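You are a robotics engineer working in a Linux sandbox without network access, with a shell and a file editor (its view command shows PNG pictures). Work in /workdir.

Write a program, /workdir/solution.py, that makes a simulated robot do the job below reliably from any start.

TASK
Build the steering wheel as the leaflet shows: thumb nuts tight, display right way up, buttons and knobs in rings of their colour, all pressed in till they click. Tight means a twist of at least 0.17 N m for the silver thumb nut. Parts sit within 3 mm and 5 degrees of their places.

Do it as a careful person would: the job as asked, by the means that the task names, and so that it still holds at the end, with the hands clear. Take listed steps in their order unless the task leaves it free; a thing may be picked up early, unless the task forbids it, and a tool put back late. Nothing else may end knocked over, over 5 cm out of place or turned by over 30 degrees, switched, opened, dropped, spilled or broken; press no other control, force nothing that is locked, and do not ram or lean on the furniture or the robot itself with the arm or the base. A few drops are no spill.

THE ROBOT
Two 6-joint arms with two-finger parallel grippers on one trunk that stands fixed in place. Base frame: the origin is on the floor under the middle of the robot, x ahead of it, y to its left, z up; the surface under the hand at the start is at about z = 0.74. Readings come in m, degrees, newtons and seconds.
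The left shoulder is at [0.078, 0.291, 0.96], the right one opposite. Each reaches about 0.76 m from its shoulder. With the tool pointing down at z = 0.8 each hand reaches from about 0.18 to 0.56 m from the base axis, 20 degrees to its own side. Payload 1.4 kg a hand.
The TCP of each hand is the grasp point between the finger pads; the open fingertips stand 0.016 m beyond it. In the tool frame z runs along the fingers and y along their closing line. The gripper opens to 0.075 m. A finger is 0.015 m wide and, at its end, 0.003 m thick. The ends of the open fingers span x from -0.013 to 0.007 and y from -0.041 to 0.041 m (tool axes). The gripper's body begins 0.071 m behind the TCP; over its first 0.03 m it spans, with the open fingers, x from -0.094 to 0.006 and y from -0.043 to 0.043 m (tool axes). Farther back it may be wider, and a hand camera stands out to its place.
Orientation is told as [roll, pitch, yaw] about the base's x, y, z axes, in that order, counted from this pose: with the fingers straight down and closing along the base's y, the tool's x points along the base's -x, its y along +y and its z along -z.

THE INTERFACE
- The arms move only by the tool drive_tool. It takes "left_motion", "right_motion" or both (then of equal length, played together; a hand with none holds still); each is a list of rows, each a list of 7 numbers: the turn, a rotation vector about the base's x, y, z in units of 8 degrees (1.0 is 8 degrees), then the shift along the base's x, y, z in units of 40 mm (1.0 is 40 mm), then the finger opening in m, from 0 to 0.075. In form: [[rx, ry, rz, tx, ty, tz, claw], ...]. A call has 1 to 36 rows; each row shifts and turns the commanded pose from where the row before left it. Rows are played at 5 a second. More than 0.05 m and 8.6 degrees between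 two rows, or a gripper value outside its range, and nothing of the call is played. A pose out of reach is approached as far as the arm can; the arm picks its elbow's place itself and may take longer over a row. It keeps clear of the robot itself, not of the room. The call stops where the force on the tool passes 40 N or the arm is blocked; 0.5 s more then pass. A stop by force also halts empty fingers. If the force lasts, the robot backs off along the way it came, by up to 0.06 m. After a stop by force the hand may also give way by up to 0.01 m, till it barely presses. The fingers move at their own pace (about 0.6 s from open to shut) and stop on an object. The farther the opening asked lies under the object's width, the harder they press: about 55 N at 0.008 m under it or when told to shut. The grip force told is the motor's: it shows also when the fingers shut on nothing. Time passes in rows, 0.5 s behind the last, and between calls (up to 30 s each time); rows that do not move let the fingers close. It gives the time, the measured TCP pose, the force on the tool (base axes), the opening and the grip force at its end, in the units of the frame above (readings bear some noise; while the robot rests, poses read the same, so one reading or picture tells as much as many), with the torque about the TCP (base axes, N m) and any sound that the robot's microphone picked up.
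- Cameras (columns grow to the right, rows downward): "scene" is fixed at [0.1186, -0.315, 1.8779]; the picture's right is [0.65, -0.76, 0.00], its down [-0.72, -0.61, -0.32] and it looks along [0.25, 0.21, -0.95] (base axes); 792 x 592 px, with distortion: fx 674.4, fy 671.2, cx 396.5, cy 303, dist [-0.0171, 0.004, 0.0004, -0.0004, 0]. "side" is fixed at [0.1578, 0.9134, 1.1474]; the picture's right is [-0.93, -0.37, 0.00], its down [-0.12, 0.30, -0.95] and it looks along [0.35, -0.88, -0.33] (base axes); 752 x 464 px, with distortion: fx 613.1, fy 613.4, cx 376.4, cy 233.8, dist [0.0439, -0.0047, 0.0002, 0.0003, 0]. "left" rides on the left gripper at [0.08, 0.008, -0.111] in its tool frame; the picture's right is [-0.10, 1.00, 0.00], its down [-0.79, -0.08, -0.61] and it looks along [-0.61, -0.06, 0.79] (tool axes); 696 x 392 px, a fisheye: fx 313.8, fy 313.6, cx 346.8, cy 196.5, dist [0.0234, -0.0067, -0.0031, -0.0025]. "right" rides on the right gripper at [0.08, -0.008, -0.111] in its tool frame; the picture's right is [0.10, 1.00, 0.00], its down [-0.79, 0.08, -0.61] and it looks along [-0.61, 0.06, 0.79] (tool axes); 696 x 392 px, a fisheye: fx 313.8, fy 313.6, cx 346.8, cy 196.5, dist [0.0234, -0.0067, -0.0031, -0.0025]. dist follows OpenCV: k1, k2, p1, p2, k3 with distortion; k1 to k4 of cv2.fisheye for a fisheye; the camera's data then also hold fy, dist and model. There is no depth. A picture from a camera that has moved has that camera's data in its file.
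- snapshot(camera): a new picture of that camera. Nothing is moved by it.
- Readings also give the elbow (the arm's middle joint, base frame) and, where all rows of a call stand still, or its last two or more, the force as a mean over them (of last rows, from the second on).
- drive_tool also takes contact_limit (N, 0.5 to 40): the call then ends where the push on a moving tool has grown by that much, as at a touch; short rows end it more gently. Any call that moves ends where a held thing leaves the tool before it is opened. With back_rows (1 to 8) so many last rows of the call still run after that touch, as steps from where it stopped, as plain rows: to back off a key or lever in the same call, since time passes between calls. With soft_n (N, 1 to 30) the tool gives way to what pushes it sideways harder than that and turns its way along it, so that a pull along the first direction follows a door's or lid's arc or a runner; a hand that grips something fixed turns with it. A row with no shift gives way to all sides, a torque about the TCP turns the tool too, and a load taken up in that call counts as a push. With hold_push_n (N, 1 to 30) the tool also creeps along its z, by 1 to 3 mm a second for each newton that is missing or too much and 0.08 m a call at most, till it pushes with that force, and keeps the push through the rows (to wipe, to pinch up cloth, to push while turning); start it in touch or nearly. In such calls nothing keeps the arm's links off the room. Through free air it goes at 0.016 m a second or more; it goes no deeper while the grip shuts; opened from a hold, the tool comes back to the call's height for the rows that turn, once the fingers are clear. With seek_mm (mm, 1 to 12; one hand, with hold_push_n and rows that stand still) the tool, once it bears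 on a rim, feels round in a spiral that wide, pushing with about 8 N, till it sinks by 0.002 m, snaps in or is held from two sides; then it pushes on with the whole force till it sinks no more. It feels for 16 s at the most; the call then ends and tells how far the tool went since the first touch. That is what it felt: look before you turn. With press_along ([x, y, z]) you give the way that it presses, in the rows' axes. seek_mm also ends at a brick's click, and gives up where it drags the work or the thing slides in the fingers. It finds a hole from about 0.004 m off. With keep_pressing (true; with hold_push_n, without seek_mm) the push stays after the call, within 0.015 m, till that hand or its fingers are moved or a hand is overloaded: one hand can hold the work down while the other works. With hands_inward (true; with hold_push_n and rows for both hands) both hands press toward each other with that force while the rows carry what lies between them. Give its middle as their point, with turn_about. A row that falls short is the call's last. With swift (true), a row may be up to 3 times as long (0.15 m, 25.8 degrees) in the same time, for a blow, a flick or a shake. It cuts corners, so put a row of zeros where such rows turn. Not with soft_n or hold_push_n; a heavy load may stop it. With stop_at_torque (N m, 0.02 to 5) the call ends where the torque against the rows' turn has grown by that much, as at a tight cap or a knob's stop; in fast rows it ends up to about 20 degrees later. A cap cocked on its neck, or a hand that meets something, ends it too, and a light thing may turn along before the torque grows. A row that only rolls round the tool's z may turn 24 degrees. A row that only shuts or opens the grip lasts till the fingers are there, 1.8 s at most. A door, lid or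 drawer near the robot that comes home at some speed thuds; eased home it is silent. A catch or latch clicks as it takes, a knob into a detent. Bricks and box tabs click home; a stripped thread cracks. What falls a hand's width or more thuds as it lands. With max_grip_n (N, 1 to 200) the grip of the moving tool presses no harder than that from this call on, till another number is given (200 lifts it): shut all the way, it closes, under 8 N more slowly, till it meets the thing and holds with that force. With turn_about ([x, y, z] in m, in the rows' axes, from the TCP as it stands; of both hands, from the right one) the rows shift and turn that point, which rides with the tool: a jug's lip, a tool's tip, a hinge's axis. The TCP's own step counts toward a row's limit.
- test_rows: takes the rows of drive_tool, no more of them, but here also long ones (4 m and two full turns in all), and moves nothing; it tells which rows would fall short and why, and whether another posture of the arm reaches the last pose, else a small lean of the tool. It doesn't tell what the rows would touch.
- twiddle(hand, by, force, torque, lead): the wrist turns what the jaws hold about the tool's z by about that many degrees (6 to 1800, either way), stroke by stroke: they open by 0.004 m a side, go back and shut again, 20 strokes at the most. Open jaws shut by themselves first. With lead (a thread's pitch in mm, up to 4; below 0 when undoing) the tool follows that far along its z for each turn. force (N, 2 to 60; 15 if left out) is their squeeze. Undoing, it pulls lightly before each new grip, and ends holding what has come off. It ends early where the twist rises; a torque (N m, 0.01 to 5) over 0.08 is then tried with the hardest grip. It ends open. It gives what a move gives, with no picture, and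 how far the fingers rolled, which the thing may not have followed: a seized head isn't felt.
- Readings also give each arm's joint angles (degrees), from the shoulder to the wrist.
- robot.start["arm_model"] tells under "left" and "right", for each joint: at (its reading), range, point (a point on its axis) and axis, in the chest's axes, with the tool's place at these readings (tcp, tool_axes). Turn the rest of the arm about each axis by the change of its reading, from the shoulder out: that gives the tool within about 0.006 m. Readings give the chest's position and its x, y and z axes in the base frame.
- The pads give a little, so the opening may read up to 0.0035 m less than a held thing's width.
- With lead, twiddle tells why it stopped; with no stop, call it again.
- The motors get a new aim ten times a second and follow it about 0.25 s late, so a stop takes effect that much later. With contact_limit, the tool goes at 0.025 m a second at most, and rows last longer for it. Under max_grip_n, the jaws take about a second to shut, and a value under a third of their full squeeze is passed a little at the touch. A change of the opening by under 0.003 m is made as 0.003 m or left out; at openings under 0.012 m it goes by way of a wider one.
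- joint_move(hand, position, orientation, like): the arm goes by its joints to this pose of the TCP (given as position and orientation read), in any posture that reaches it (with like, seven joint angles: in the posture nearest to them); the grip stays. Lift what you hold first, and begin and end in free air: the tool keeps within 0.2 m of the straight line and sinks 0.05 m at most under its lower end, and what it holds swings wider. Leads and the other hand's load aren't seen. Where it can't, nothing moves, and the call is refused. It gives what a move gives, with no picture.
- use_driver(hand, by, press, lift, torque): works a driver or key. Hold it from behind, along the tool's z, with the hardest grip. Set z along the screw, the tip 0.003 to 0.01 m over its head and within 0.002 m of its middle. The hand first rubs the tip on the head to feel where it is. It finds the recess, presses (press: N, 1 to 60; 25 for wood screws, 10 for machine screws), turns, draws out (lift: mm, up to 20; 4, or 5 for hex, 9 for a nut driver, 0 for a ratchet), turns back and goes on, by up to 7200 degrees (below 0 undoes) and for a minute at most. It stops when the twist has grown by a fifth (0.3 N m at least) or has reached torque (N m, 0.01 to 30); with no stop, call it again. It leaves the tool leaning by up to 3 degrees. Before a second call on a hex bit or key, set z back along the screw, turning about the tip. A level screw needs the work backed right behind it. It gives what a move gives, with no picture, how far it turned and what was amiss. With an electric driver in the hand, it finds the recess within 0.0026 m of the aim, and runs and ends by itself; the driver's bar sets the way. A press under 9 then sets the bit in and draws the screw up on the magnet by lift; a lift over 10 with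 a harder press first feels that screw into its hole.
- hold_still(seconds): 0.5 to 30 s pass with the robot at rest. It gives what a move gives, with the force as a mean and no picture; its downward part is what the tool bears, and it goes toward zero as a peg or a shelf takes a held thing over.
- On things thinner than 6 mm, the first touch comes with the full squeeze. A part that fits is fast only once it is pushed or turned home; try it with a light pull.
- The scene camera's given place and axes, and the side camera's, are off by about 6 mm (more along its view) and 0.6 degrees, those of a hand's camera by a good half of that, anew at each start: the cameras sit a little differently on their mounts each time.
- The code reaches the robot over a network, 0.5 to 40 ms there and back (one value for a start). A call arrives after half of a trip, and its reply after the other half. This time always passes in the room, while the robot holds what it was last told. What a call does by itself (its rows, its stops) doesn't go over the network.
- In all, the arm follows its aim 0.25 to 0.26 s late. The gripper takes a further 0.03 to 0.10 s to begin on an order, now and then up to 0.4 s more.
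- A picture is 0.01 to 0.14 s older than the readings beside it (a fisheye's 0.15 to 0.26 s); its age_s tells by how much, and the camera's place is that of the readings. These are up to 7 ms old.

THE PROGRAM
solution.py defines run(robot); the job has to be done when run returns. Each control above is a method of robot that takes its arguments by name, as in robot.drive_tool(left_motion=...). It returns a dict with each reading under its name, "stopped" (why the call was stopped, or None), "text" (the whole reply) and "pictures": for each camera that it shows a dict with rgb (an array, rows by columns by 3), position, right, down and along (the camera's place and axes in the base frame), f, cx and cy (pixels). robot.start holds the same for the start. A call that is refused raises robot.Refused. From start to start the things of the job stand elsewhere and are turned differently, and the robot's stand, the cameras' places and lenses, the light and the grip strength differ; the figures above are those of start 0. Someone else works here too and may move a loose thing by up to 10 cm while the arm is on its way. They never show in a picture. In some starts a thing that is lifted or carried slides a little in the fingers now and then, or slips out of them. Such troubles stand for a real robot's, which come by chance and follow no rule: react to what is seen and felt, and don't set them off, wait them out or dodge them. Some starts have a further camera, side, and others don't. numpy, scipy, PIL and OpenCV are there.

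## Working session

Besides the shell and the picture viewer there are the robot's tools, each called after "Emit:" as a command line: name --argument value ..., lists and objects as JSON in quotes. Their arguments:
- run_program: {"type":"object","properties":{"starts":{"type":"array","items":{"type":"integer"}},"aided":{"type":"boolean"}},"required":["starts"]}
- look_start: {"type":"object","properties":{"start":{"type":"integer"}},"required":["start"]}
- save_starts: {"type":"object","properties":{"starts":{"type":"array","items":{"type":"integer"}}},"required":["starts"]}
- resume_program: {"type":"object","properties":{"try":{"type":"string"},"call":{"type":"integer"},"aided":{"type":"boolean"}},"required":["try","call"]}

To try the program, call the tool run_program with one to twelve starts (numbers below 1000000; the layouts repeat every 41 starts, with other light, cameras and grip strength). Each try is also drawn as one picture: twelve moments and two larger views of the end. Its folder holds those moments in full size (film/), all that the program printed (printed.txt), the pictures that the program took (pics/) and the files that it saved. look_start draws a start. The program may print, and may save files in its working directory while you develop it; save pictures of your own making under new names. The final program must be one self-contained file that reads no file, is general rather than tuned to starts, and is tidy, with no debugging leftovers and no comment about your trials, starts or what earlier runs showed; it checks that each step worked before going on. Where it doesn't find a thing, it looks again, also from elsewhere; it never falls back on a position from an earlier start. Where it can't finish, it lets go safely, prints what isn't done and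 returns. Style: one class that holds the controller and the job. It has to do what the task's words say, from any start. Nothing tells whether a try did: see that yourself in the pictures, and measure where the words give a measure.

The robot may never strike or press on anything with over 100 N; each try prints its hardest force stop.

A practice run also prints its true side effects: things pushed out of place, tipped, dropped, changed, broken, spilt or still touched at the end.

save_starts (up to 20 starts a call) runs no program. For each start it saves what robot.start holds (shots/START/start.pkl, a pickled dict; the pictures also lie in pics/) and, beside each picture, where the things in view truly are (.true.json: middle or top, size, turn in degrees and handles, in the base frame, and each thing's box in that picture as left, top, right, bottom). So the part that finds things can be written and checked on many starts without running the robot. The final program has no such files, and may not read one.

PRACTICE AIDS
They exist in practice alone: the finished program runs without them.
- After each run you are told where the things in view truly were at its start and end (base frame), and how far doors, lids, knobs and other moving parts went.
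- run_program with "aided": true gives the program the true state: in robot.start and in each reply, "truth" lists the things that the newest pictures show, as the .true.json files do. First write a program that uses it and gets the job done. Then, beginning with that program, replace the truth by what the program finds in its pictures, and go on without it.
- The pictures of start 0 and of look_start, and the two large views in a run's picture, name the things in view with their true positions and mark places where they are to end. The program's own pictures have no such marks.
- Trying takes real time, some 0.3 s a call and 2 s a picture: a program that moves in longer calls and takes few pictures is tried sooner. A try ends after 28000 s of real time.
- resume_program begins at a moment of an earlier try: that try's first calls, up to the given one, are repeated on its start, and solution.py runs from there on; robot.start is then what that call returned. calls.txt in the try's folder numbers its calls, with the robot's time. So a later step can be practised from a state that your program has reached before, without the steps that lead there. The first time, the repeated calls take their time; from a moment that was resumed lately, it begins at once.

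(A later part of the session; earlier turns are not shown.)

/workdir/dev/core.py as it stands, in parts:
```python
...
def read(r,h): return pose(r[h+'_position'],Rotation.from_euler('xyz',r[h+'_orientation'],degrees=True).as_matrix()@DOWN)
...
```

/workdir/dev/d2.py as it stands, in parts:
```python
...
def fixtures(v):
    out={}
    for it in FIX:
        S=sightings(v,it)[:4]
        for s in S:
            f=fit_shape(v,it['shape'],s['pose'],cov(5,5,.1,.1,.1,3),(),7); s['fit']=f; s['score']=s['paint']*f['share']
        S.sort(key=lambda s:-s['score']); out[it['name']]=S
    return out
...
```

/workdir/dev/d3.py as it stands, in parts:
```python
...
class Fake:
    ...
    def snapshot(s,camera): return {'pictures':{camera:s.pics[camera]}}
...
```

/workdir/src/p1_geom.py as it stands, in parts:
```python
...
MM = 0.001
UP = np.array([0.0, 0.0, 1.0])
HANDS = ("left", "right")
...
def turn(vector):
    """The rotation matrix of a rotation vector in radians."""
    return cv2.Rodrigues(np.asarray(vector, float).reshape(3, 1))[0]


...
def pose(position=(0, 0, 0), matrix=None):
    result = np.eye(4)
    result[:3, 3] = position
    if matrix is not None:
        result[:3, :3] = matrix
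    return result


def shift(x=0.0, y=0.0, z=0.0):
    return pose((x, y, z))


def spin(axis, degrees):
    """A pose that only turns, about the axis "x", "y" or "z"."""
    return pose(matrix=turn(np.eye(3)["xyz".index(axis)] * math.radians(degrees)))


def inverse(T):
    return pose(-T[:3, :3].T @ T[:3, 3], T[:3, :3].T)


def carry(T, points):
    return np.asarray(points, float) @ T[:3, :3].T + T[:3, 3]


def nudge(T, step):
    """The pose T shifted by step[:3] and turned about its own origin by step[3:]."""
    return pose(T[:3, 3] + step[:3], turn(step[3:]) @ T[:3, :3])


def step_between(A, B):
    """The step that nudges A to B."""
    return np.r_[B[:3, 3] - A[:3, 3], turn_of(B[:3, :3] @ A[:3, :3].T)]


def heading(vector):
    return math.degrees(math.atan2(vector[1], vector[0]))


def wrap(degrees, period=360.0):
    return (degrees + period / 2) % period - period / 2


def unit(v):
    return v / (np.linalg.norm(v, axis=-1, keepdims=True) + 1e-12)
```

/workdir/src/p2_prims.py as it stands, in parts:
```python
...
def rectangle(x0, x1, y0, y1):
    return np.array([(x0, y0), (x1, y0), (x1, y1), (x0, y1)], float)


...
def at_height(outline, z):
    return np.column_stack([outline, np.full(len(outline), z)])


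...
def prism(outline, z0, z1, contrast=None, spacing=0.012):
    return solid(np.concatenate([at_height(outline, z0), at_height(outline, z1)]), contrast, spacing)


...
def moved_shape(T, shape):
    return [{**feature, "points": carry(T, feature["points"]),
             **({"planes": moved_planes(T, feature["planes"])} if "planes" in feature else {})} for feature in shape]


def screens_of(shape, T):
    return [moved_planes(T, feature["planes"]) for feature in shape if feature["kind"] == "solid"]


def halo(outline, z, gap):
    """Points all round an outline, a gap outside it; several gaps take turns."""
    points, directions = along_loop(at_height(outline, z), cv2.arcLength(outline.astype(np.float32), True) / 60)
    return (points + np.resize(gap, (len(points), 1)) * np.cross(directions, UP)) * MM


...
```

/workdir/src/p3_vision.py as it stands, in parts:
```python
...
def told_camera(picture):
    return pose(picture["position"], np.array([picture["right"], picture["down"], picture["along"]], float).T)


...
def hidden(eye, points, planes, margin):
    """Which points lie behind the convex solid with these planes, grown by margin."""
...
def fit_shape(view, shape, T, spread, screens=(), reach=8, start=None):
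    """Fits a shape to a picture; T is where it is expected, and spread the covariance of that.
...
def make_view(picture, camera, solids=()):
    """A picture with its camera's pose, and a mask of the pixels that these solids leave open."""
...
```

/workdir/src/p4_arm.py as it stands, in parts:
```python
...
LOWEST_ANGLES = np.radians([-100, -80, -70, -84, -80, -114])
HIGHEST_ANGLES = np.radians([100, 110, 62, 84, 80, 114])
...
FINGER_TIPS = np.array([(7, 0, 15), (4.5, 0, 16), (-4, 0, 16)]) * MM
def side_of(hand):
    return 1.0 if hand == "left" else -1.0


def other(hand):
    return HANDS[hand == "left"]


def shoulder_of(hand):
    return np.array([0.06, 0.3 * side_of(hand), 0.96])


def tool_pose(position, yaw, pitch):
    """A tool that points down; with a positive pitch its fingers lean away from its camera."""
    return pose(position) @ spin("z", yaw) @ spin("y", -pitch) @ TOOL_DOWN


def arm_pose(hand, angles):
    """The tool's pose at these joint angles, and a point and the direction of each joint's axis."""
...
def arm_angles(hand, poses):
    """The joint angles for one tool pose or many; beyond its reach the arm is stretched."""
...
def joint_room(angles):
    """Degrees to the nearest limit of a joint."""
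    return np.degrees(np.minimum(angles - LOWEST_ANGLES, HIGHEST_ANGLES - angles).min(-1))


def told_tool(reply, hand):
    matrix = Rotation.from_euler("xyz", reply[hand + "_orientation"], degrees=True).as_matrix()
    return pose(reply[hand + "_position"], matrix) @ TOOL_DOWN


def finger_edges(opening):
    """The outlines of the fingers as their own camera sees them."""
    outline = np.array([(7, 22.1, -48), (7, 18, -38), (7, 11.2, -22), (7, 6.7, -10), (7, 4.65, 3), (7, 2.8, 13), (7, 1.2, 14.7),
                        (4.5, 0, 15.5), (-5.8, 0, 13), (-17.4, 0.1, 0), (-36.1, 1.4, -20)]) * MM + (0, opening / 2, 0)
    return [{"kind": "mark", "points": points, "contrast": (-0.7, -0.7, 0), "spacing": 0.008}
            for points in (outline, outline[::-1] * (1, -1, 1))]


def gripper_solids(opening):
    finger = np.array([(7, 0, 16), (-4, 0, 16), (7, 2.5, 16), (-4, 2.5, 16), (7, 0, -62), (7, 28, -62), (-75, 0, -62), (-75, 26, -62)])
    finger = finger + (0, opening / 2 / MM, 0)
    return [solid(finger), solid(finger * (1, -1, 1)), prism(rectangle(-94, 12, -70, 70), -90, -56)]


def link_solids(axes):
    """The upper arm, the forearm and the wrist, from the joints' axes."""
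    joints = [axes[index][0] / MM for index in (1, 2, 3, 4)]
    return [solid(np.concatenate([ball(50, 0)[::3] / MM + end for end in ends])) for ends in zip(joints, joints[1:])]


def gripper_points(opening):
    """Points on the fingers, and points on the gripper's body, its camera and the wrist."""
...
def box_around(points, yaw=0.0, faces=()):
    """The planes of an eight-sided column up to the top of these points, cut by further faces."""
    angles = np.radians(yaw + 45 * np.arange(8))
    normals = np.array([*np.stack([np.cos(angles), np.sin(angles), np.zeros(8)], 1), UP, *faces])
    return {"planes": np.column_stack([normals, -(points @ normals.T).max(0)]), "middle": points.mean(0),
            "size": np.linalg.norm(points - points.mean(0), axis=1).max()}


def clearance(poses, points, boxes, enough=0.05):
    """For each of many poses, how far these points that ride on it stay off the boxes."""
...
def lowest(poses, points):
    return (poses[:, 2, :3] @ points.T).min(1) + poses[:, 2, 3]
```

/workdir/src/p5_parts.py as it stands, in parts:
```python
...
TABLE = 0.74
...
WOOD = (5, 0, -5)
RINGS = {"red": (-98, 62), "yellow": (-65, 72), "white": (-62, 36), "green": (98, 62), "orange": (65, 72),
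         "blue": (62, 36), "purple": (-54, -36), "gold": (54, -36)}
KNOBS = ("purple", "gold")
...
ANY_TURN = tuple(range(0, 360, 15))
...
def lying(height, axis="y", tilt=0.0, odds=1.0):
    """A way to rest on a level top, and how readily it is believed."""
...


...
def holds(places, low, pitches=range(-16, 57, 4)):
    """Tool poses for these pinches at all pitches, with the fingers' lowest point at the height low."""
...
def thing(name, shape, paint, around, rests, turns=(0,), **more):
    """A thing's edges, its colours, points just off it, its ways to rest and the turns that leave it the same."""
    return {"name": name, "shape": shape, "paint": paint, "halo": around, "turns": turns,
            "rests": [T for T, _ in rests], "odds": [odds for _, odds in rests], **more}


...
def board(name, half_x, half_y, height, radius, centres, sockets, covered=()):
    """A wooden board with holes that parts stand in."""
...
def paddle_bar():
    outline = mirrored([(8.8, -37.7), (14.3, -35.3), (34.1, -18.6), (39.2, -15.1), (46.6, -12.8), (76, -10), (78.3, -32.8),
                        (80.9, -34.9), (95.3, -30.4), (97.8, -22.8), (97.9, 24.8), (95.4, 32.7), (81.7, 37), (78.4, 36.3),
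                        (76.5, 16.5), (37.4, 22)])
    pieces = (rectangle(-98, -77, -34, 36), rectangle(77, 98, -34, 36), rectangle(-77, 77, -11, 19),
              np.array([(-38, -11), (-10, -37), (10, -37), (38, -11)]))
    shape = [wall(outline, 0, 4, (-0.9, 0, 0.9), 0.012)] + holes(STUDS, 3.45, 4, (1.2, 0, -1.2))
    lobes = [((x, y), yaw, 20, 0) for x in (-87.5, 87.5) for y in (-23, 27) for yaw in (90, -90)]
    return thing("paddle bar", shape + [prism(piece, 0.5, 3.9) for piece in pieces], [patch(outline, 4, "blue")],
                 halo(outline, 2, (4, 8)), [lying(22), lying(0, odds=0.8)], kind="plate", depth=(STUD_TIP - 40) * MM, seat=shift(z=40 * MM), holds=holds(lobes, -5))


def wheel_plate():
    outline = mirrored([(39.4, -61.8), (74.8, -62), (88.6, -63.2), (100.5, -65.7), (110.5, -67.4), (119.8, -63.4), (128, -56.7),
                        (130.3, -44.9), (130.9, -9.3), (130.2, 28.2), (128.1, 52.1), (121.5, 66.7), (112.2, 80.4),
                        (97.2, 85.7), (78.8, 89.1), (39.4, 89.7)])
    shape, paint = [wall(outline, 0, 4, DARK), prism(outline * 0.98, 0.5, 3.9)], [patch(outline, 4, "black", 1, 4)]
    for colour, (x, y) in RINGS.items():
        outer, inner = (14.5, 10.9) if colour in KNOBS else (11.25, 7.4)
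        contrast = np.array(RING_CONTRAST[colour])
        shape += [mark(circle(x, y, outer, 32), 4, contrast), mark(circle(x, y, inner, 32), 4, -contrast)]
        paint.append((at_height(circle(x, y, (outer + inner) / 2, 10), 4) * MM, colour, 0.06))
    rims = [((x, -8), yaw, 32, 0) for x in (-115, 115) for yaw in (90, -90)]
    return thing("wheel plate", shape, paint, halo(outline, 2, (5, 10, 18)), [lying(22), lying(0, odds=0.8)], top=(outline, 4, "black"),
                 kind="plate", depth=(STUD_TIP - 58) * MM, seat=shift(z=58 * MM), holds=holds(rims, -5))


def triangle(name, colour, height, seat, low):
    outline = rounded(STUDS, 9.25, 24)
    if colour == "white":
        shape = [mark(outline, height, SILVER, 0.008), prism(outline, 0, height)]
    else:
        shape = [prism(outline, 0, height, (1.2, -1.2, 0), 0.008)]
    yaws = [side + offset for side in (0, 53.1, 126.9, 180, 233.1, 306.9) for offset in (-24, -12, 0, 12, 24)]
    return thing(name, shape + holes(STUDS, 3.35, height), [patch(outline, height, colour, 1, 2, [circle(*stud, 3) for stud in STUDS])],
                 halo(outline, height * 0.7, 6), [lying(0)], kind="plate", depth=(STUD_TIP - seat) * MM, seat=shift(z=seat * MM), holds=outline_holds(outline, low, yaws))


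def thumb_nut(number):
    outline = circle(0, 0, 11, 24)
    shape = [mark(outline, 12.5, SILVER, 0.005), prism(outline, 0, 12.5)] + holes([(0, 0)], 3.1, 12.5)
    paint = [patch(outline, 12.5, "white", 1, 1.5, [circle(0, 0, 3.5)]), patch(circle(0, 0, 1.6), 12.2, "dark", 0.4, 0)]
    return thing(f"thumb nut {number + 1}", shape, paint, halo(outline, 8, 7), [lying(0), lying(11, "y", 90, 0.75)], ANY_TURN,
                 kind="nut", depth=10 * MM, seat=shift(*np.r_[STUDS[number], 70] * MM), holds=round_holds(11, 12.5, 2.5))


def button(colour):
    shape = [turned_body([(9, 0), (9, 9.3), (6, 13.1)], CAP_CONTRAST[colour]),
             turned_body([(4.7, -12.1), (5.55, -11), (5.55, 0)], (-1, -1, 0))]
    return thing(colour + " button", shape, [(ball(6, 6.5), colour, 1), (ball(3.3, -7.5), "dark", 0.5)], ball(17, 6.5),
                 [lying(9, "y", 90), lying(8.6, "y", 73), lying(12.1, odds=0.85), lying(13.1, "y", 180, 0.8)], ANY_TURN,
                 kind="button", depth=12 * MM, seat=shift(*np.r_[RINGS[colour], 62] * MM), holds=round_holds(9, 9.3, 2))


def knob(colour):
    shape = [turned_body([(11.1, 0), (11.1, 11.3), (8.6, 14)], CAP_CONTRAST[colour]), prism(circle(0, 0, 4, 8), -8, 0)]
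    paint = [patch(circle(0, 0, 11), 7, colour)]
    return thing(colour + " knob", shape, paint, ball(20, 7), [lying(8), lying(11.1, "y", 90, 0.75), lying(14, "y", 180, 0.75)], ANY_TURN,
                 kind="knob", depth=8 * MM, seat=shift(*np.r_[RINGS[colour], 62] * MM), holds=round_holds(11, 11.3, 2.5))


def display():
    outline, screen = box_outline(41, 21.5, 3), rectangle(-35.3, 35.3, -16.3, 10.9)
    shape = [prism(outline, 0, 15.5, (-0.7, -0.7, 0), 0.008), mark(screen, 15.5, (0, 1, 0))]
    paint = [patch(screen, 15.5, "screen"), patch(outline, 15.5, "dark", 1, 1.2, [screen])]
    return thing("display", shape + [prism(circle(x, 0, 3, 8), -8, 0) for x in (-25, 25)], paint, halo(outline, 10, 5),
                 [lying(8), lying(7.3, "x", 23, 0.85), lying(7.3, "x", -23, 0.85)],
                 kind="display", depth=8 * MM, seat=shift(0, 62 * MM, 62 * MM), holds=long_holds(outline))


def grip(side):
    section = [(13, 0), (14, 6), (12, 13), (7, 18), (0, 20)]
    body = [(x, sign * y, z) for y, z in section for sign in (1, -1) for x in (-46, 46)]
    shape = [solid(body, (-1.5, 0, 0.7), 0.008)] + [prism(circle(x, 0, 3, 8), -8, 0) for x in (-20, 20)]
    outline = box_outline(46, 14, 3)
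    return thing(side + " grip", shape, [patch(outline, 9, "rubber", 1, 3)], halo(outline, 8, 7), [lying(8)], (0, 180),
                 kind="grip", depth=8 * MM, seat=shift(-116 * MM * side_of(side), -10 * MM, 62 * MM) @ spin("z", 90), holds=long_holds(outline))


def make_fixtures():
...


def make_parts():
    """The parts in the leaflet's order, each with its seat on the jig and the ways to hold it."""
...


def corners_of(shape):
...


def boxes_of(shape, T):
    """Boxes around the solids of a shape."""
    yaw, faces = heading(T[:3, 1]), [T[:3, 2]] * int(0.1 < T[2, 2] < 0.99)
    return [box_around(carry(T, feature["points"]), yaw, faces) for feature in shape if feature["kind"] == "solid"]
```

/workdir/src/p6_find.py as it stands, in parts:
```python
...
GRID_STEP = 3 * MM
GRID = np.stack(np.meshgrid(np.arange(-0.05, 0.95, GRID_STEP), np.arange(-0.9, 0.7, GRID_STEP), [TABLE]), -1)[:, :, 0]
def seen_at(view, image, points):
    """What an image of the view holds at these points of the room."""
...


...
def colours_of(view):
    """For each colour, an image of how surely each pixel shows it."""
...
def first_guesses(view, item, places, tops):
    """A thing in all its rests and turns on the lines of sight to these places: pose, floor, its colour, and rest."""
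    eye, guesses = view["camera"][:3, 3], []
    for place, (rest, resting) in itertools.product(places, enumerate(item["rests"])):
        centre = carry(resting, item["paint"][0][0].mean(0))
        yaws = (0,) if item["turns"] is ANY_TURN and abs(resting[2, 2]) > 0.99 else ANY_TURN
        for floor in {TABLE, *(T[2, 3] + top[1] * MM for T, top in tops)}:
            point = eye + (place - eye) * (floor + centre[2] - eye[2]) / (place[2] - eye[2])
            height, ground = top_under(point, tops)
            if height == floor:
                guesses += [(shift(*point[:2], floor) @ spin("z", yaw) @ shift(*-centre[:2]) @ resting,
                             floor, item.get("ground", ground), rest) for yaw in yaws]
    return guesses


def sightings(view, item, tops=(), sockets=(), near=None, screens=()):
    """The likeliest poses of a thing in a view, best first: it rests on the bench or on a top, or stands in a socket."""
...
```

```bash
cd /workdir; grep -B3 -A3 "left the tool" runs/01[0-6]*/printed.txt | cut -c1-260; grep -h "swing" runs/015*/printed.txt | tail -32 | cut -c1-200; tail -40 runs/016*/printed.txt | cut -c1-220
```

```text
runs/014_start0/printed.txt-[153] swing -50 0.019 [ 5.  -3.2  5.  -1.9 -1.4  1.9] [-2.  -3.7 -0.2] [-0.05, 0.02, 0.03] 0.0204 9.1 289.4
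runs/014_start0/printed.txt-[154] [(0.815, -33.0, 0)]
runs/014_start0/printed.txt-[155] swing 110 0.032 [ 7.1 11.8  6.9  3.   0.1 -3. ] [-2.2  0.8 -0.3] [0.08, -0.02, -0.04] 0.0325 0.0 292.1
runs/014_start0/printed.txt:[156]   reply drive_tool stopped in row 2 (right hand): the held thing left the tool; the commanded pose is now the measured one 
runs/014_start0/printed.txt-[156] swing -50 0.019 [  3.9   3.2   5.4  -1.6  -2.3 160.2] [0.4 0.2 1.1] [-0.03, -0.03, 0.05] 0.0182 6.5 293.6
runs/014_start0/printed.txt-[157] [(0.815, -21.0, 0)]
runs/014_start0/printed.txt-[158]   reply drive_tool  {'right hand out of reach, approached as far as the arm can': 'row 3 (row 3: joint 4, 6 at its end (1 is at the shoulder); short by 0.001 m and 17.0 degrees)'}
--
runs/014_start0/printed.txt-[162] swing -50 0.02 [ 3.7  9.8  8.7 -1.  -3.3 32.3] [-0.9 -1.7  0.1] [0.03, 0.01, 0.01] 0.0196 0.0 303.1
runs/014_start0/printed.txt-[163] [(0.815, -173.0, 0)]
runs/014_start0/printed.txt-[164] swing 110 0.032 [-1.8  9.2  7.7  2.   1.4 26.5] [-1.5 -0.5 -0.1] [0.05, 0.03, -0.01] 0.0316 0.0 306.0
runs/014_start0/printed.txt:[165]   reply drive_tool stopped in row 5 (right hand): the held thing left the tool; the commanded pose is now the measured one 
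runs/014_start0/printed.txt-[165] swing -50 0.018 [ -0.9   8.2   5.7  -1.2  -5.  146.7] [-1.1 -0.1 -0.1] [0.03, -0.01, 0.02] 0.0176 0.1 308.1
runs/014_start0/printed.txt-[166] [(0.815, -170.0, 0)]
runs/014_start0/printed.txt-[167]   reply drive_tool  {'right hand out of reach, approached as far as the arm can': 'row 4 (row 4: joint 4, 6 at its end (1 is at the shoulder); short by 0.002 m and 11.0 degrees)'}
--
runs/014_start0/printed.txt-[171] swing -50 0.019 [-4.4 18.2  9.4 -0.9 -4.6 30.9] [-0.7  0.4  0.9] [0.05, 0.03, 0.03] 0.0182 0.0 318.4
runs/014_start0/printed.txt-[172] [(0.816, 8.0, 0)]
runs/014_start0/printed.txt-[173] swing 110 0.032 [ -4.3 -14.4   9.8  -3.3   3.1  24.4] [-0.4 -5.6  6.3] [-0.15, -0.23, -0.08] 0.0322 0.0 321.0
runs/014_start0/printed.txt:[174]   reply drive_tool stopped in row 9 (right hand): the held thing left the tool; the commanded pose is now the measured one 
runs/014_start0/printed.txt-[174] swing -50 0.019 [ 1.7  1.6 12.7 -5.6 -5.3 86.4] [-1.6 -0.2  2.4] [-0.02, -0.01, 0.0] 0.0185 0.0 323.6
runs/014_start0/printed.txt-[175] [(0.816, -161.0, 0)]
runs/014_start0/printed.txt-[176]   reply drive_tool  {'right hand out of reach, approached as far as the arm can': 'row 7 (row 7: joint 6 at its end (1 is at the shoulder); short by 0.002 m and 6.0 degrees)'}
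[184] swing 120 0.036 [ 0.5  0.4  0.8 -0.  -0.1  0.2] [-3.4 -1.3  0.2] [0.0, -0.03, -0.02] 0.0358 0.1 374.8
[185] swing -65 0.018 [ 0.5  1.   0.1 -0.4 -1.1  1.9] [3.1 0.8 4.9] [-0.11, 0.13, -0.01] 0.0207 15.9 378.9
[187] swing 120 0.036 [-0.6 -0.3 -1.6 -0.1  0.2 -0.1] [2.5 0.8 1.7] [-0.01, -0.03, 0.0] 0.0358 0.0 383.5
[188] swing -65 0.018 [-0.7  3.5 -1.5  0.1 -0.5  2. ] [-2.1  0.8  0.9] [-0.01, 0.06, 0.13] 0.0218 29.3 388.1
[190] swing 120 0.036 [ 0.2  0.4  0.3 -0.1 -0.2 -0. ] [1.1 1.5 0.6] [-0.04, -0.01, 0.0] 0.0358 0.0 392.2
[191] swing -65 0.018 [ 0.2  1.1 -0.8 -0.  -1.   2.9] [2.  0.7 1.8] [-0.04, 0.03, 0.2] 0.0221 28.4 396.4
[193] swing 120 0.036 [-0.2 -0.2  0.  -0.  -0.1  0. ] [1.6 0.9 0.2] [0.01, -0.03, -0.04] 0.0361 0.1 400.5
[194] swing -65 0.018 [  4.1   0.7   0.3  -4.6  -0.7 159.2] [-0.7 -0.2  1.4] [-0.01, 0.01, -0.03] 0.021 21.8 402.8
[197] swing 60 0.036 [-3.1  0.4 -0.1  0.1  0.6  1.7] [ 2.4  1.1 -0.6] [-0.01, 0.02, 0.05] 0.0358 0.1 405.7
[198] swing 50 0.02 [ 0.9 -0.9 -0.1 -0.2 -0.1  1.9] [-0.9 -1.2 -0.3] [-0.01, 0.06, 0.16] 0.0213 7.2 407.4
[199] swing 40 0.02 [ 1.4 -0.6  0.1 -0.3 -0.2  2.1] [3.9 0.7 3.9] [0.01, 0.0, 0.16] 0.0218 11.2 408.8
[200] swing 10 0.02 [ 1.8 -0.1  0.2 -0.2 -0.3  1.3] [-3.2 -2.4 -1.2] [0.03, 0.01, 0.03] 0.0213 8.4 410.9
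[202] swing 60 0.036 [ 4.2 -0.8  2.3 -0.2 -0.8 -0.4] [-0.3 -0.1  1. ] [-0.06, -0.03, 0.0] 0.0361 0.0 413.2
[203] swing 50 0.019 [ 1.5 -0.7  0.7  0.  -0.2  2.4] [-2.2 -2.3  0.2] [0.03, -0.07, 0.21] 0.021 13.3 414.9
[204] swing 40 0.019 [ 1.7 -0.5  1.  -0.2 -0.5  2.9] [-2.4 -2.8  0.2] [0.01, -0.04, 0.22] 0.0216 17.5 416.2
[205] swing 10 0.019 [ 0.8  0.3  0.5 -0.  -0.5  1.2] [-0.7 -0.9  0.7] [0.02, -0.02, 0.02] 0.021 14.7 418.4
[207] swing 60 0.036 [-0.3 -1.  -0.3 -0.2 -0.3 -0.1] [-1.8 -1.4 -2.1] [0.01, 0.0, -0.03] 0.0361 0.0 420.5
[208] swing 50 0.018 [-0.4 -1.2 -0.3 -0.2  0.1  2.7] [-1.9 -2.4  0.2] [0.04, -0.02, 0.23] 0.0207 19.3 422.2
[209] swing 40 0.018 [ 0.8 -1.1 -0.3 -0.4 -0.3  3.1] [-3.1 -2.8 -0.2] [-0.01, 0.02, 0.3] 0.0216 23.4 423.5
[210] swing 10 0.018 [ 1.6  0.6  0.1  0.2 -0.6  1. ] [-0.4 -0.9  0.2] [0.03, -0.02, 0.01] 0.021 19.7 425.9
[212] swing 60 0.036 [ 1.6 -0.8  0.3 -0.  -0.3 -0.1] [-0.3 -1.  -0.4] [-0.01, -0.04, -0.01] 0.0358 0.0 428.2
[213] swing 50 0.017 [ 0.1 -0.6  0.1  0.1  0.   2.6] [-1.4 -1.9  0.2] [0.0, -0.02, 0.23] 0.0207 25.1 429.9
[214] swing 40 0.017 [ 0.7  0.   0.2 -0.2 -0.3  3.4] [4.2 0.6 2.4] [0.07, 0.07, 0.31] 0.0213 27.6 431.2
[215] swing 10 0.017 [ 1.2  1.2 -0.1  0.3 -0.5  1.6] [-2.3 -1.8  0.6] [0.0, 0.01, 0.0] 0.021 25.8 433.3
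[217] swing 60 0.036 [ 0.9 -0.7  0.7  0.  -0.3 -0.2] [1.1 0.4 0.6] [0.0, -0.08, -0.06] 0.0358 0.1 435.7
[218] swing 50 0.015 [ 0.8 -0.   0.6 -0.1  0.   2.6] [-2.6 -2.   0. ] [0.04, 0.01, 0.19] 0.0204 34.9 437.4
[219] swing 40 0.015 [ 1.5 -0.5  0.5 -0.1 -0.4  4.4] [4.1 1.2 4.3] [0.0, 0.11, 0.53] 0.0207 35.0 438.7
[220] swing 10 0.015 [ 0.2 -0.5  0.4  0.2 -0.4  3. ] [3.4 1.1 3.1] [-0.03, 0.02, 0.21] 0.0216 40.9 440.8
[222] swing 60 0.036 [ 0.1 -1.  -0.4 -0.1 -0.1 -0.1] [-1.9 -1.1 -1.1] [-0.02, -0.03, -0.01] 0.0358 0.1 443.6
[223] swing 50 0 [ 0.3  0.3  0.3 -0.2 -0.   2.5] [3.1 0.4 2.9] [0.01, 0.09, 0.13] 0.0213 55.2 445.3
[224] swing 40 0 [ 1.7  0.6  0.2  0.1 -0.4  2.7] [3.4 1.7 3.3] [-0.05, 0.05, 0.25] 0.0204 55.0 446.6
[225] swing 10 0 [ 2.3 -0.7  0.3 -0.3 -0.9  6.1] [3.8 0.6 2.1] [0.04, 0.06, 0.78] 0.0207 55.0 448.7
[286]   see r display ok 0.95 n255 [ 0.8  1.5 -0.2  0.2 -0.4  0.1] sd [1.8 1.9 1.7 0.3 0.5 0.3]
[287]   slow miss [-0.6  0.4 -2.   0.1 -0.2  0.2] [ 3.  -0.9  0.3] [0.01, 0.0, 0.0]
[288]   slow miss [ 1.8 -0.2  3.1 -0.2 -0.7  0.3] [-2.7  0.8  0.3] [0.03, 0.01, 0.02]
[289] width 0.0465 0.044570374018339215 54.6 [-0.1 -0.9  3.3]
[290]   slow miss [ 0.2 -0.4 -4.5 -0.1 -0.1 -0. ] [ 0.6  0.1 -0.7] [-0.05, 0.02, -0.01]
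[291]   see r display ok 0.94 n226 [ 2.8  1.  -0.3  0.3  0.4 -3.1] sd [2.  1.6 1.5 2.  2.  2. ]
[293]   see r display ok 0.81 n225 [ 0.  -0.3  0.1 -0.1 -0.  -0.2] sd [0.3 0.5 0.4 0.5 0.5 0.4]
[293]   see r wheel plate ok 1.00 n241 [-0.5  0.8 -0.2 -0.   0.1 -0.3] sd [3.4 3.4 3.6 0.4 0.7 0.5]
[293] off [ 0.8 -1.4 40.9 -0.9 -0.1  0.7] true [551.1 -48.  842.  -89.    1. ]
[294]   slow miss [-1.1 -1.5 -1.1 -0.8  0.5  0.2] [ 2.3  0.5 -1.3] [-0.05, 0.02, 0.02]
[295]   see r display ok 0.77 n225 [-0.1 -0.3  0.2  0.1  0.3 -0.1] sd [0.3 0.5 0.4 0.5 0.5 0.3]
[295]   see r wheel plate ok 0.99 n277 [ 0.2  1.1  1.6  0.2 -0.1  0. ] sd [1.8 1.5 2.2 0.3 0.4 0.3]
[295] off [-0.6 -2.5 22.5 -1.1  0.7  0.1] true [550.1 -49.  825.  -90.    1. ]
[296]   slow miss [-0.4 -1.2  0.4 -0.5  0.1 -0.2] [-0.5  0.3 -1. ] [-0.04, 0.02, -0.04]
[297]   see r display ok 0.75 n225 [-0.1 -0.2  0.1  0.   0.2 -0. ] sd [0.2 0.5 0.4 0.5 0.5 0.3]
[297]   see r wheel plate ok 1.00 n298 [-0.4  0.1 -0.   0.  -0.   0.2] sd [1.6 1.4 1.8 0.2 0.3 0.3]
[297] off [ 0.7 -1.9 18.1 -0.6  0.2 -0.4] true [551. -48. 820. -90.   0.]
[298]   slow miss [-0.  -1.4 -0.2 -0.2 -0.2 -0.4] [-0.1 -0.9 -1.6] [-0.04, 0.0, 0.01]
[299]   reply drive_tool stopped in row 6 (right hand): TOUCH 
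[299]   slow miss [-0.1 -1.7 13.3 -0.2 -0.1 -0.4] [-1.1  0.4  2.5] [-0.02, 0.0, 0.04]
[300]   see r display ok 0.72 n226 [-0.  -0.1  0.1 -0.   0.1 -0.1] sd [0.2 0.5 0.4 0.5 0.5 0.4]
[300]   see r wheel plate ok 0.99 n348 [-0.2 -0.7 -0.7 -0.   0.1 -0.1] sd [1.7 1.4 2.  0.2 0.4 0.2]
[300] off [ 1.3 -1.   7.7 -0.2 -0.2 -0.5] true [551. -47. 810. -90.   0.]
[301]   reply drive_tool stopped in row 2 (right hand): it sank and bears again, or is held from two sides; the commanded pose is now the measured one {'the right tool went since the first touch': [-0.0039, 0.0018, -0.00
[301] seek [-0.   0.   7.5]
[301] took 14.399999999999977
[302]   see r display ok 0.72 n230 [ 0.  -0.1  0.4  0.3  0.3 -0.3] sd [0.2 0.5 0.4 0.5 0.5 0.4]
[302]   see r wheel plate ok 0.97 n362 [-0.8  1.4 -0.7 -0.  -0.   0.1] sd [2.4 2.3 2.7 0.3 0.5 0.4]
[302] off [-1.2  1.3  3.   1.6 -3.9 -0.7] true [549.3 -45.  805.  -90.    5. ]
[303] push 20 [-0.2 -2.4 15.9] [0.27, 0.49, 0.3] 1.8999999999999773 [-2.9  0.8  0.1  1.8 -3.9 -0.6]
[304] push 30 [-3.4 -5.  26.7] [0.25, 0.73, 0.38] 1.7000000000000455 [-4.9  0.1 -4.2  1.9 -3.6 -0.5]
[305]   see r display ok 0.90 n185 [ 0.  -0.2 -0.2 -0.6  0.4 -0.1] sd [0.2 0.5 0.4 0.5 0.5 0.4]
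[305]   see r wheel plate ok 0.85 n368 [-2.5 -1.  -7.  -0.4  0.7 -0. ] sd [1.7 1.2 2.  0.2 0.4 0.2]
[305] off [-1.1  1.3  3.   1.6 -4.1 -0.7] true [549.3 -45.  805.  -91.    5. ]
[306]   slow miss [-0.2 -0.  -0.4  0.1  0.1  0. ] [-5.8 -6.8 27.4] [0.26, 0.66, 0.41]
[308]   slow miss [  2.2   1.9 -21.9  -0.3   0.   -0. ] [-1.1 -1.6 -1.2] [0.02, -0.06, -0.01]
[309]   see r wheel plate ok 0.82 n420 [ 2.5  0.7  7.2  0.3 -0.7 -0.1] sd [2.  1.6 2.3 0.3 0.4 0.2]
[309]   see r display ok 0.66 n243 [-0.6  1.2  1.3 -0.3  0.2  0.3] sd [0.8 0.8 3.  0.3 0.3 1.2]
[309] placed [-0.5  0.9  1.3 -0.3  0.2  0.3] [550. -45. 803. -90.   0.]
[310] CHECKPOINT
```

```bash
cd /workdir; cp -r src /tmp/src_c4; python - <<'E'
import re
def sub(f,a,b,n=1):
    s=open(f).read(); assert a in s,(f,a); open(f,'w').write(s.replace(a,b) if n==0 else s.replace(a,b,n))
P='src/p5_parts.py'
sub(P,'''RINGS = {"red": (-98, 62), "yellow": (-65, 72), "white": (-62, 36), "green": (98, 62), "orange": (65, 72),
         "blue": (62, 36), "purple": (-54, -36), "gold": (54, -36)}''','''RINGS = {"white": (-62, 36), "blue": (62, 36), "yellow": (-65, 72), "orange": (65, 72), "red": (-98, 62),
         "green": (98, 62), "purple": (-54, -36), "gold": (54, -36)}''')
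sub(P,'''halo(outline, height * 0.7, 6), [lying(0)], kind="plate", depth''','''halo(outline, height * 0.7, 6), [lying(0)], top=(outline, height, colour), kind="plate",
                 depth''')
sub(P,'''[lying(8), lying(11.1, "y", 90, 0.75), lying(14, "y", 180, 0.75)]''','''[lying(8), lying(11.1, "y", 90, 0.75), lying(8.4, "y", 49, 0.75), lying(14, "y", 180, 0.75)]''')
sub(P,'kind="nut", depth=10 * MM,','kind="nut", depth=11 * MM, proud=6 * MM,')
sub(P,'kind="button", depth=12 * MM,','kind="button", depth=12 * MM, proud=1 * MM,')
sub(P,'kind="knob", depth=8 * MM,','kind="knob", depth=8 * MM, proud=1 * MM,')
sub(P,'kind="display", depth=8 * MM,','kind="display", depth=8 * MM, proud=1.5 * MM,')
sub(P,'kind="grip", depth=8 * MM,','kind="grip", depth=8 * MM, proud=1.5 * MM,')
sub(P,'''"rests": [T for T, _ in rests], "odds": [odds for _, odds in rests], **more}''','''"rests": [T for T, _ in rests], "odds": [odds for _, odds in rests], "proud": 0.0, **more}''')
sub(P,'''def boxes_of(shape, T):''','''def middle_of(item):
    return item["paint"][0][0].mean(0)


def lies(item, T):
    """Whether a round part is on its side."""
    return (item["turns"] is ANY_TURN) & (abs(T[..., 2, 2]) < 0.75)


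def boxes_of(shape, T):''')
sub('src/p6_find.py','item["paint"][0][0].mean(0)','middle_of(item)',0)
E
cat > src/p7_core.py <<'E'


# ---------------------------------------------------------------- the controller and the job

PLAY, PLAY_MEMORY, BACKLASH = math.radians(0.35), math.radians(60), math.radians(0.12)
ROBOT_BOX = box_around(at_height(rectangle(-0.2, 0.13, -0.45, 0.45), 0.91))
WIDE_OPEN = 0.075


def spread_of(*deviations):
    """A pose's covariance from three deviations in mm and three in degrees."""
    return np.diag(np.r_[np.array(deviations[:3]) * MM, np.radians(deviations[3:])] ** 2)


FIT_NOISE = spread_of(0.25, 0.25, 0.25, 0.12, 0.12, 0.12)
SLIDE = spread_of(4, 0.7, 4, 2, 9, 3)


def lever(point, origin):
    """Turns a step about origin into the same step about point."""
    matrix = np.eye(6)
    matrix[:3, 3:] = np.cross(np.eye(3), point - origin).T
    return matrix


def upright(T):
    U, _, V = np.linalg.svd(T[:3, :3])
    return pose(T[:3, 3], U @ V)


def eased(length):
    """The shares of a way of this length after each row; no row goes farther than 1, and the first and last go less."""
    count = 1
    while True:
        speeds = np.minimum(np.minimum(np.arange(1, count + 1) / 2.0, np.arange(count, 0, -1) / 4.0), 1.0)
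        if speeds.sum() >= length:
            return np.cumsum(speeds) / speeds.sum()
        count += 1


def row_length(step):
    return max(np.linalg.norm(step[:3]) / 0.04, math.degrees(np.linalg.norm(step[3:])) / 8, 1e-6)


class Trouble(Exception):
    """A step did not come off."""


class WheelBuilder:
    """Keeps one Kalman filter over the arms' errors, the cameras' mounts and the things' poses, and does the job."""

    def __init__(self, robot):
        self.robot, self.reading = robot, robot.start
        self.fixtures, self.parts = make_fixtures(), make_parts()
        self.things = {item["name"]: item for item in self.fixtures + self.parts}
        self.known, self.seated, self.done, self.blocks = set(), [], [], []
        self.bare, self.parked, self.calibrated = np.zeros(GRID.shape[:2], bool), set(), set()
        self.failed_holds, self.false_places = ({name: [] for name in self.things} for _ in range(2))
        self.held, self.clicks, self.random = None, 0, np.random.default_rng(0)
        self.opening = {hand: min(max(self.reading[hand + "_grip_width"], 0.0), WIDE_OPEN) for hand in HANDS}
        self.value, self.carrier, self.slot, self.spread = {}, {}, {}, np.zeros((0, 0))
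        self.told_mount, self.angles, self.aim = {}, {}, {}
        for hand in HANDS:
            told = told_tool(self.reading, hand)
            self.angles[hand], self.aim[hand] = arm_angles(hand, told), told
            self.told_mount[hand] = inverse(told) @ upright(told_camera(self.reading["pictures"][hand]))
            self.believe(hand + " offset", np.zeros(6), np.eye(6) * math.radians(2.0) ** 2)
            self.believe(hand + " play", np.zeros(6), np.eye(6) * PLAY ** 2)
            self.believe(hand + " camera", self.told_mount[hand], spread_of(3.5, 2.5, 4, 0.3, 0.3, 0.3), hand)
            self.believe(hand + " fingers", np.eye(4), spread_of(0.1, 0.1, 0.1, 0.05, 0.05, 0.05), hand)

    # ------------------------------------------------------------ what is believed

    def believe(self, name, value, spread, carrier=None, anchor=None):
        """Starts afresh on six unknowns: joint errors, or a pose in the room or in the carrier's tool frame.
        A pose with an anchor is known against that one."""
        if name not in self.slot:
            self.slot[name] = slice(len(self.spread), len(self.spread) + 6)
            self.spread = np.pad(self.spread, (0, 6))
        rows = self.sensitivity(anchor, value[:3, 3]) if anchor else np.zeros((6, len(self.spread)))
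        slot, shared = self.slot[name], rows @ self.spread
        self.spread[slot, :], self.spread[:, slot] = shared, shared.T
        self.spread[slot, slot] = shared @ rows.T + spread
        self.value[name], self.carrier[name] = value, carrier

    def loosen(self, name, spread):
        self.spread[self.slot[name], self.slot[name]] += spread

    def joint_error(self, hand):
        return self.value[hand + " offset"] + self.value[hand + " play"]

    def tool(self, hand):
        return arm_pose(hand, self.angles[hand] + self.joint_error(hand))[0]

    def base(self):
        """The thing that the seats are measured from."""
        return "wheel plate" if "wheel plate" in self.seated else "jig"

    def seat_of(self, part):
        return self.value[self.base()] @ inverse(self.things[self.base()].get("seat", np.eye(4))) @ part["seat"]

    def where(self, name):
        if name in self.seated:
            return self.seat_of(self.things[name])
        carrier = self.carrier[name]
        return self.value[name] if carrier is None else self.tool(carrier) @ self.value[name]

    def centre(self, item):
        return carry(self.where(item["name"]), middle_of(item))

    def sensitivity(self, name, point):
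        """How all the unknowns move a point that rides on this pose."""
        rows, carrier = np.zeros((6, len(self.spread))), self.carrier[name]
        frame = np.eye(3)
        if carrier is not None:
            tool, axes = arm_pose(carrier, self.angles[carrier] + self.joint_error(carrier))
            joints = np.array([np.r_[np.cross(axis, point - origin), axis] for origin, axis in axes]).T
            rows[:, self.slot[carrier + " offset"]] = rows[:, self.slot[carrier + " play"]] = joints
            frame = tool[:3, :3]
        rows[:, self.slot[name]] = lever(point, self.where(name)[:3, 3]) @ np.kron(np.eye(2), frame)
        return rows

    def take_reading(self, reply):
        self.reading = reply
        self.clicks += sum(str(reply.get("heard")).count(sound) for sound in ("snap", "click"))
        for hand in HANDS:
            self.follow(hand, told_tool(reply, hand))

    def follow(self, hand, told):
        """The arm is now read at this pose; the farther it went, the less is known of the play in its joints."""
        angles = arm_angles(hand, told)
        moved = np.maximum(abs(angles - self.angles[hand]) - math.radians(0.1), 0.0)
        kept, slot = math.exp(-np.linalg.norm(moved) / PLAY_MEMORY), self.slot[hand + " play"]
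        self.value[hand + " play"] = self.value[hand + " play"] * kept
        self.spread[slot, :] *= kept
        self.spread[:, slot] *= kept
        self.loosen(hand + " play", np.diag((1 - kept ** 2) * PLAY ** 2 + np.minimum(moved, BACKLASH) ** 2))
        self.angles[hand] = angles

    # ------------------------------------------------------------ measuring in pictures

    def snap(self, camera):
        picture = self.robot.snapshot(camera=camera)["pictures"][camera]
        if camera in HANDS:
            self.follow(camera, upright(told_camera(picture)) @ inverse(self.told_mount[camera]))
        elif camera + " camera" not in self.value:
            self.believe(camera + " camera", upright(told_camera(picture)), spread_of(7, 7, 10, 0.6, 0.6, 0.6))
        return {**make_view(picture, self.where(camera + " camera"), self.own_solids(camera)), "name": camera}

    def own_solids(self, camera):
        """The parts of the robot that may stand in a camera's way."""
        solids = []
        for hand in HANDS:
            tool, axes = arm_pose(hand, self.angles[hand] + self.joint_error(hand))
            solids += moved_shape(tool, gripper_solids(self.reading[hand + "_grip_width"]))
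            if hand != camera:
                solids += link_solids(axes) + moved_shape(tool, [prism(rectangle(-94, 103, -45, 45), -190, -90)])
        return solids

    def screens(self, view, but=None):
        """The planes of the solids that may hide a thing from a view's camera."""
        found = [] if but == view["name"] + " fingers" else [body["planes"] for body in self.own_solids(view["name"])]
        for name in sorted(self.known - {but}):
            found += screens_of(self.things[name]["shape"], self.where(name))
        return found

    def relation(self, view, name):
        """How the unknowns move a thing against a view's camera, and the covariance of that."""
        point = self.where(name)[:3, 3]
        rows = self.sensitivity(name, point) - self.sensitivity(view["name"] + " camera", point)
        return rows, rows @ self.spread @ rows.T + spread_of(0.05, 0.05, 0.05, 0.02, 0.02, 0.02)

    def measure(self, view, name, shape=None, tries=0):
        """Fits a thing's edges to a view within what is known of it, beginning there and at so many random poses around."""
        T, view["camera"] = self.where(name), self.where(view["name"] + " camera")
        (rows, doubt), screens = self.relation(view, name), self.screens(view, name)
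        distance = np.linalg.norm(T[:3, 3] - view["camera"][:3, 3])
        reach = int(np.clip(2.5 * math.sqrt(np.trace(doubt[:3, :3])) * view["picture"]["f"] / distance, 5, 26))
        fits = []
        for step in [np.zeros(6), *self.random.multivariate_normal(np.zeros(6), doubt, tries)]:
            fit = fit_shape(view, shape or self.things[name]["shape"], T, doubt, screens, reach, nudge(T, step))
            step = step_between(T, fit["pose"])
            merit = fit["share"] * (fit["count"] >= 20) - 0.004 * step @ np.linalg.solve(doubt, step)
            fits.append({**fit, "rows": rows, "doubt": doubt, "step": step, "merit": merit})
        return max(fits, key=lambda fit: fit["merit"])

    def accept(self, fit):
        """Lets a fit correct all that is believed."""
        rows, doubt, information = fit["rows"], fit["doubt"], fit["information"]
        tempered = np.linalg.solve(np.eye(6) + information @ FIT_NOISE, information)
        surprise = np.linalg.solve(np.eye(6) + information @ FIT_NOISE, (np.linalg.inv(doubt) + information) @ fit["step"])
        damping, gain = np.linalg.inv(np.eye(6) + tempered @ doubt), self.spread @ rows.T
        change = gain @ damping @ surprise
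        self.spread = self.spread - gain @ damping @ tempered @ gain.T
        self.spread = (self.spread + self.spread.T) / 2
        for name, slot in self.slot.items():
            value = self.value[name]
            self.value[name] = value + change[slot] if value.ndim == 1 else nudge(value, change[slot])

    def observe(self, view, name, slack=np.zeros((6, 6)), least=0.45, shape=None):
        """Measures a thing and, if enough of its edges are found, believes the result. It may have moved by the slack."""
        fit = self.measure(view, name, shape)
        if fit["merit"] < 0.85 and fit["count"]:
            self.loosen(name, slack)
            wider = self.measure(view, name, shape, 12)
            if wider["merit"] > max(fit["merit"] + 0.08, least):
                fit = wider
            else:
                self.loosen(name, -slack)
        if fit["merit"] > least:
            self.accept(fit)
        return fit["merit"] > least

    # ------------------------------------------------------------ finding things

    def tops(self):
        names = [name for name in self.things if name in self.known and (name in self.seated or "seat" not in self.things[name])]
        return [(self.where(name), self.things[name]["top"]) for name in names if "top" in self.things[name]]

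    def sockets(self, item):
        return [self.where(board["name"]) @ T for board in self.fixtures if board["name"] in self.known
                for kind, T in board.get("sockets", ()) if kind == item.get("kind")]

    def spot(self, view, items, near=None):
        """Looks for these things in a view and believes those that show clearly, the large ones first."""
        view["camera"] = self.where(view["name"] + " camera")
        eye, found = view["camera"][:3, 3], []
        before = {item["name"]: self.where(item["name"])[:3, 3] for item in items if item["name"] in self.value}
        self.known -= {item["name"] for item in items}

        def is_hidden(item, T, screens):
            point = carry(T, middle_of(item))[None]
            return any(hidden(eye, point, planes, 0.0)[0] or (planes @ np.r_[point[0], 1]).max() < 1.5 * MM for planes in screens)

        for _, group in itertools.groupby(items, lambda item: (item.get("kind") is None, item.get("kind") == "plate")):
            candidates, screens = [], self.screens(view)
            for item in group:
                tops = self.tops() if "seat" in item else ()
                blind = screens_of(self.things["leaflet"]["shape"], self.where("leaflet")) if "leaflet" in self.known else ()
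                options = sightings(view, item, tops, self.sockets(item), near, blind)
                for option in [option for option in options if not is_hidden(item, option["pose"], screens)][:10]:
                    fit = fit_shape(view, item["shape"], option["pose"], spread_of(3, 3, 0.1, 0.1, 0.1, 4), screens, 6)
                    score, place = option["paint"] * (0.5 + 0.5 * min(fit["share"], 1.0)), fit["pose"][:3, 3]
                    stayed = np.linalg.norm(place - before.get(item["name"], 0.0)) < 0.025
                    if near or all(np.linalg.norm(place - false) > 0.025 for false in self.false_places[item["name"]]):
                        candidates.append({**option, **fit, "item": item, "score": score, "rank": score * (1.3 if stayed else 1.0)})
            for best in sorted(candidates, key=lambda option: -option["rank"]):
                name = best["item"]["name"]
                if best["score"] > 0.4 and name not in self.known and not is_hidden(best["item"], best["pose"], self.screens(view)):
                    self.note(view, best)
                    found.append(name)
        return found

    def note(self, view, sighting):
        name, tilt = sighting["item"]["name"], 9 if lies(sighting["item"], sighting["pose"]) else 0.2
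        self.believe(name, sighting["pose"], spread_of(25, 25, 0.4, tilt, tilt, 9))
        self.known.add(name)
        rows, doubt = self.relation(view, name)
        firm = sighting["information"] + np.linalg.inv(spread_of(3, 3, 3, 30, 30, 30))
        self.accept({"rows": rows, "doubt": doubt, "information": firm, "step": np.zeros(6)})

    def look_at(self, hand, target, yaw=0.0, pitch=10.0, distance=0.2):
        """A view of a point from the hand's camera, taken as nearly from this way and distance as the arm can."""
        choices = np.array(list(itertools.product(range(-120, 121, 15), range(-20, 61, 10), distance * np.array([1, 1.2, 1.5, 2]))))
        poses = np.array([tool_pose((0, 0, 0), heading(target - shoulder_of(hand)) + a, b) for a, b, _ in choices])
        cameras = poses @ self.value[hand + " camera"]
        poses[:, :3, 3] = target - unit(cameras[:, :3, 2] - 0.25 * cameras[:, :3, 1]) * choices[:, 2:] - cameras[:, :3, 3]
        ease = self.ease(hand, shift(z=-0.02) @ poses, WIDE_OPEN, self.obstacles())
        cost = (((choices - (yaw, pitch, distance)) / (40, 35, 0.08)) ** 2).sum(1) + 100 * np.maximum(0.5 - ease, 0)
        self.opening[hand] = WIDE_OPEN
        if ease[cost.argmin()] > 0:
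            self.travel(hand, poses[cost.argmin()])
        return self.snap(hand)

    def take_turn(self, hand):
        """Makes room for this hand and, the first time, learns its errors from several views of the work."""
        self.park(other(hand))
        if hand not in self.calibrated and "jig" in self.known:
            for yaw, pitch, distance in ((0, 0, 0.3), (45, 20, 0.24), (80, -10, 0.28), (0, 35, 0.22), (-45, 20, 0.24), (-80, -10, 0.26)):
                view = self.look_at(hand, carry(self.where("jig"), (0, -0.025, 0.03)), yaw, pitch, distance)
                self.observe(view, hand + " fingers", least=0.3, shape=finger_edges(self.reading[hand + "_grip_width"]))
                if self.observe(view, self.base()):
                    self.calibrated.add(hand)

    def views_of_the_bench(self):
        """Views that show the whole bench between them: from above with the arms aside, then from the hands."""
        for hand in HANDS:
            self.park(hand)
        yield self.snap("scene")
        for hand in HANDS:
            self.take_turn(hand)
            for angle, reach in ((30, 0.4), (0, 0.55), (-30, 0.5), (-45, 0.33), (-5, 0.3)):
                target = shoulder_of(hand) * (1, 1, 0) + carry(spin("z", angle * side_of(hand)), (reach, 0, TABLE))
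                yield self.look_at(hand, target, 0, 0, 0.33)
                if angle == 0:
                    yield self.snap("scene")

    def search(self, items):
        """Looks all over the bench until these things are found."""
        self.known -= {item["name"] for item in items}
        for view in self.views_of_the_bench():
            self.spot(view, [item for item in items if item["name"] not in self.known])
            if view["name"] == "scene":
                bench = (seen_at(view, colours_of(view)["bench"], GRID) > 0.5).astype(np.uint8)
                self.bare |= cv2.morphologyEx(bench, cv2.MORPH_CLOSE, np.ones((25, 25))) > 0
            if all(item["name"] in self.known for item in items):
                return
        for item in items:
            self.false_places[item["name"]].clear()

    def inspect(self, hand, part):
        """Looks closely at a part from two sides, and at what is around it."""
        name, target = part["name"], self.centre(part)
        distance = 0.19 + np.linalg.norm(corners_of(part["shape"]), axis=1).max()
        sightings_left = 2
        for yaw in (40, -40, 0, 80):
            view = self.look_at(hand, target, yaw, 10, distance)
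            for item in self.fixtures[1:3] + [self.things[self.base()]]:
                if item["name"] in self.known and np.linalg.norm(self.centre(item) - target) < 0.2:
                    self.observe(view, item["name"], least=0.6)
            if sightings_left < 2 and self.observe(view, name):
                break
            if self.spot(view, [part], (target, 0.13)):
                sightings_left -= 1
                target = self.centre(part)
                if not sightings_left:
                    break
        if name not in self.known:
            self.false_places[name].append(target)
            raise Trouble(f"the {name} is not where it was")
        for item in self.parts:
            if item["name"] in self.known - {name, *self.seated} and np.linalg.norm(self.centre(item) - target) < 0.07:
                self.observe(view, item["name"], least=0.6)
E
cat > src/p8_job.py <<'E'

    # ------------------------------------------------------------ moving

    def told_for(self, hand, T):
        """What the arm reads when its tool truly is at T."""
        return arm_pose(hand, arm_angles(hand, T) - self.joint_error(hand))[0]

    def drive(self, hand, path, trust=0.0, **options):
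        """Plays a row for each of these read poses. Trust says how far the reading at the end tells where the arm rests."""
        steps = np.array([step_between(A, B) for A, B in zip([self.aim[hand], *path], path)])
        rows = np.column_stack([np.degrees(steps[:, 3:]) / 8, steps[:, :3] / 0.04, np.full(len(path), self.opening[hand])])
        self.parked.discard(hand)
        for first in range(0, len(rows), 36):
            self.take_reading(self.robot.drive_tool(**{hand + "_motion": rows[first:first + 36].tolist()}, **options))
            if self.reading["stopped"] or any("out of reach" in key for key in self.reading):
                trust = 1.0
                break
        self.aim[hand] = nudge(path[-1], trust * step_between(path[-1], told_tool(self.reading, hand)))
        if self.held and self.held["hand"] == hand and self.reading[hand + "_grip_width"] < 0.55 * self.held["width"]:
            name = self.held["part"]["name"]
            self.let_go(self.where(name))
            self.known.discard(name)
            raise Trouble(f"the {name} slipped out of the fingers")
        return self.reading

    def glide(self, hand, T, pace=0.12, trust=0.7, **options):
        """Goes straight to a true pose; pace is the share of a full row that each row may take."""
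        step = step_between(self.aim[hand], self.told_for(hand, T))
        path = [nudge(self.aim[hand], share * step) for share in eased(row_length(step) / pace)]
        return self.drive(hand, path + path[-1:], trust, **options)

    def obstacles(self, but=()):
        boxes = [ROBOT_BOX] + self.blocks
        for name in sorted(self.known - set(but)):
            if self.carrier[name] is None:
                boxes += boxes_of(self.things[name]["shape"], self.where(name))
        return boxes

    def travel(self, hand, T):
        """Goes to a true pose by way of the joints, rising as far as it takes to clear everything."""
        points = np.concatenate(gripper_points(self.opening[hand]))
        if self.held and self.held["hand"] == hand:
            part = self.held["part"]
            points = np.concatenate([points, carry(self.value[part["name"]], corners_of(part["shape"])[::3])])
        boxes, ends, error = self.obstacles(), (self.tool(hand), T), self.joint_error(hand)
        best = None
        for height in np.arange(min(end[2, 3] for end in ends), 1.02, 0.02).tolist() or [0.0]:
            raised = [shift(z=max(height - end[2, 3], 0.0)) @ end for end in ends]
            corners = arm_angles(hand, np.array([ends[0], *raised, ends[1]])) - error
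            corners[1:] = np.clip(corners[1:], LOWEST_ANGLES + 0.02, HIGHEST_ANGLES - 0.02)
            legs = [np.linspace(a, b, int(np.degrees(abs(b - a)).max() / 3) + 2)[1:] for a, b in zip(corners, corners[1:])]
            crossing = np.array([arm_pose(hand, angles + error)[0] for angles in np.concatenate([corners[1:2], legs[1]])])
            gap = min(clearance(crossing, points, boxes).min(), lowest(crossing, points).min() - TABLE)
            if best is None or gap > best[0] + 1 * MM:
                best = gap, legs
            if gap > 0.025:
                break
        way = [self.aim[hand]] + [arm_pose(hand, angles)[0] for angles in np.concatenate(best[1])]
        steps = [step_between(A, B) for A, B in zip(way, way[1:])]
        ends = np.cumsum([row_length(step) for step in steps])
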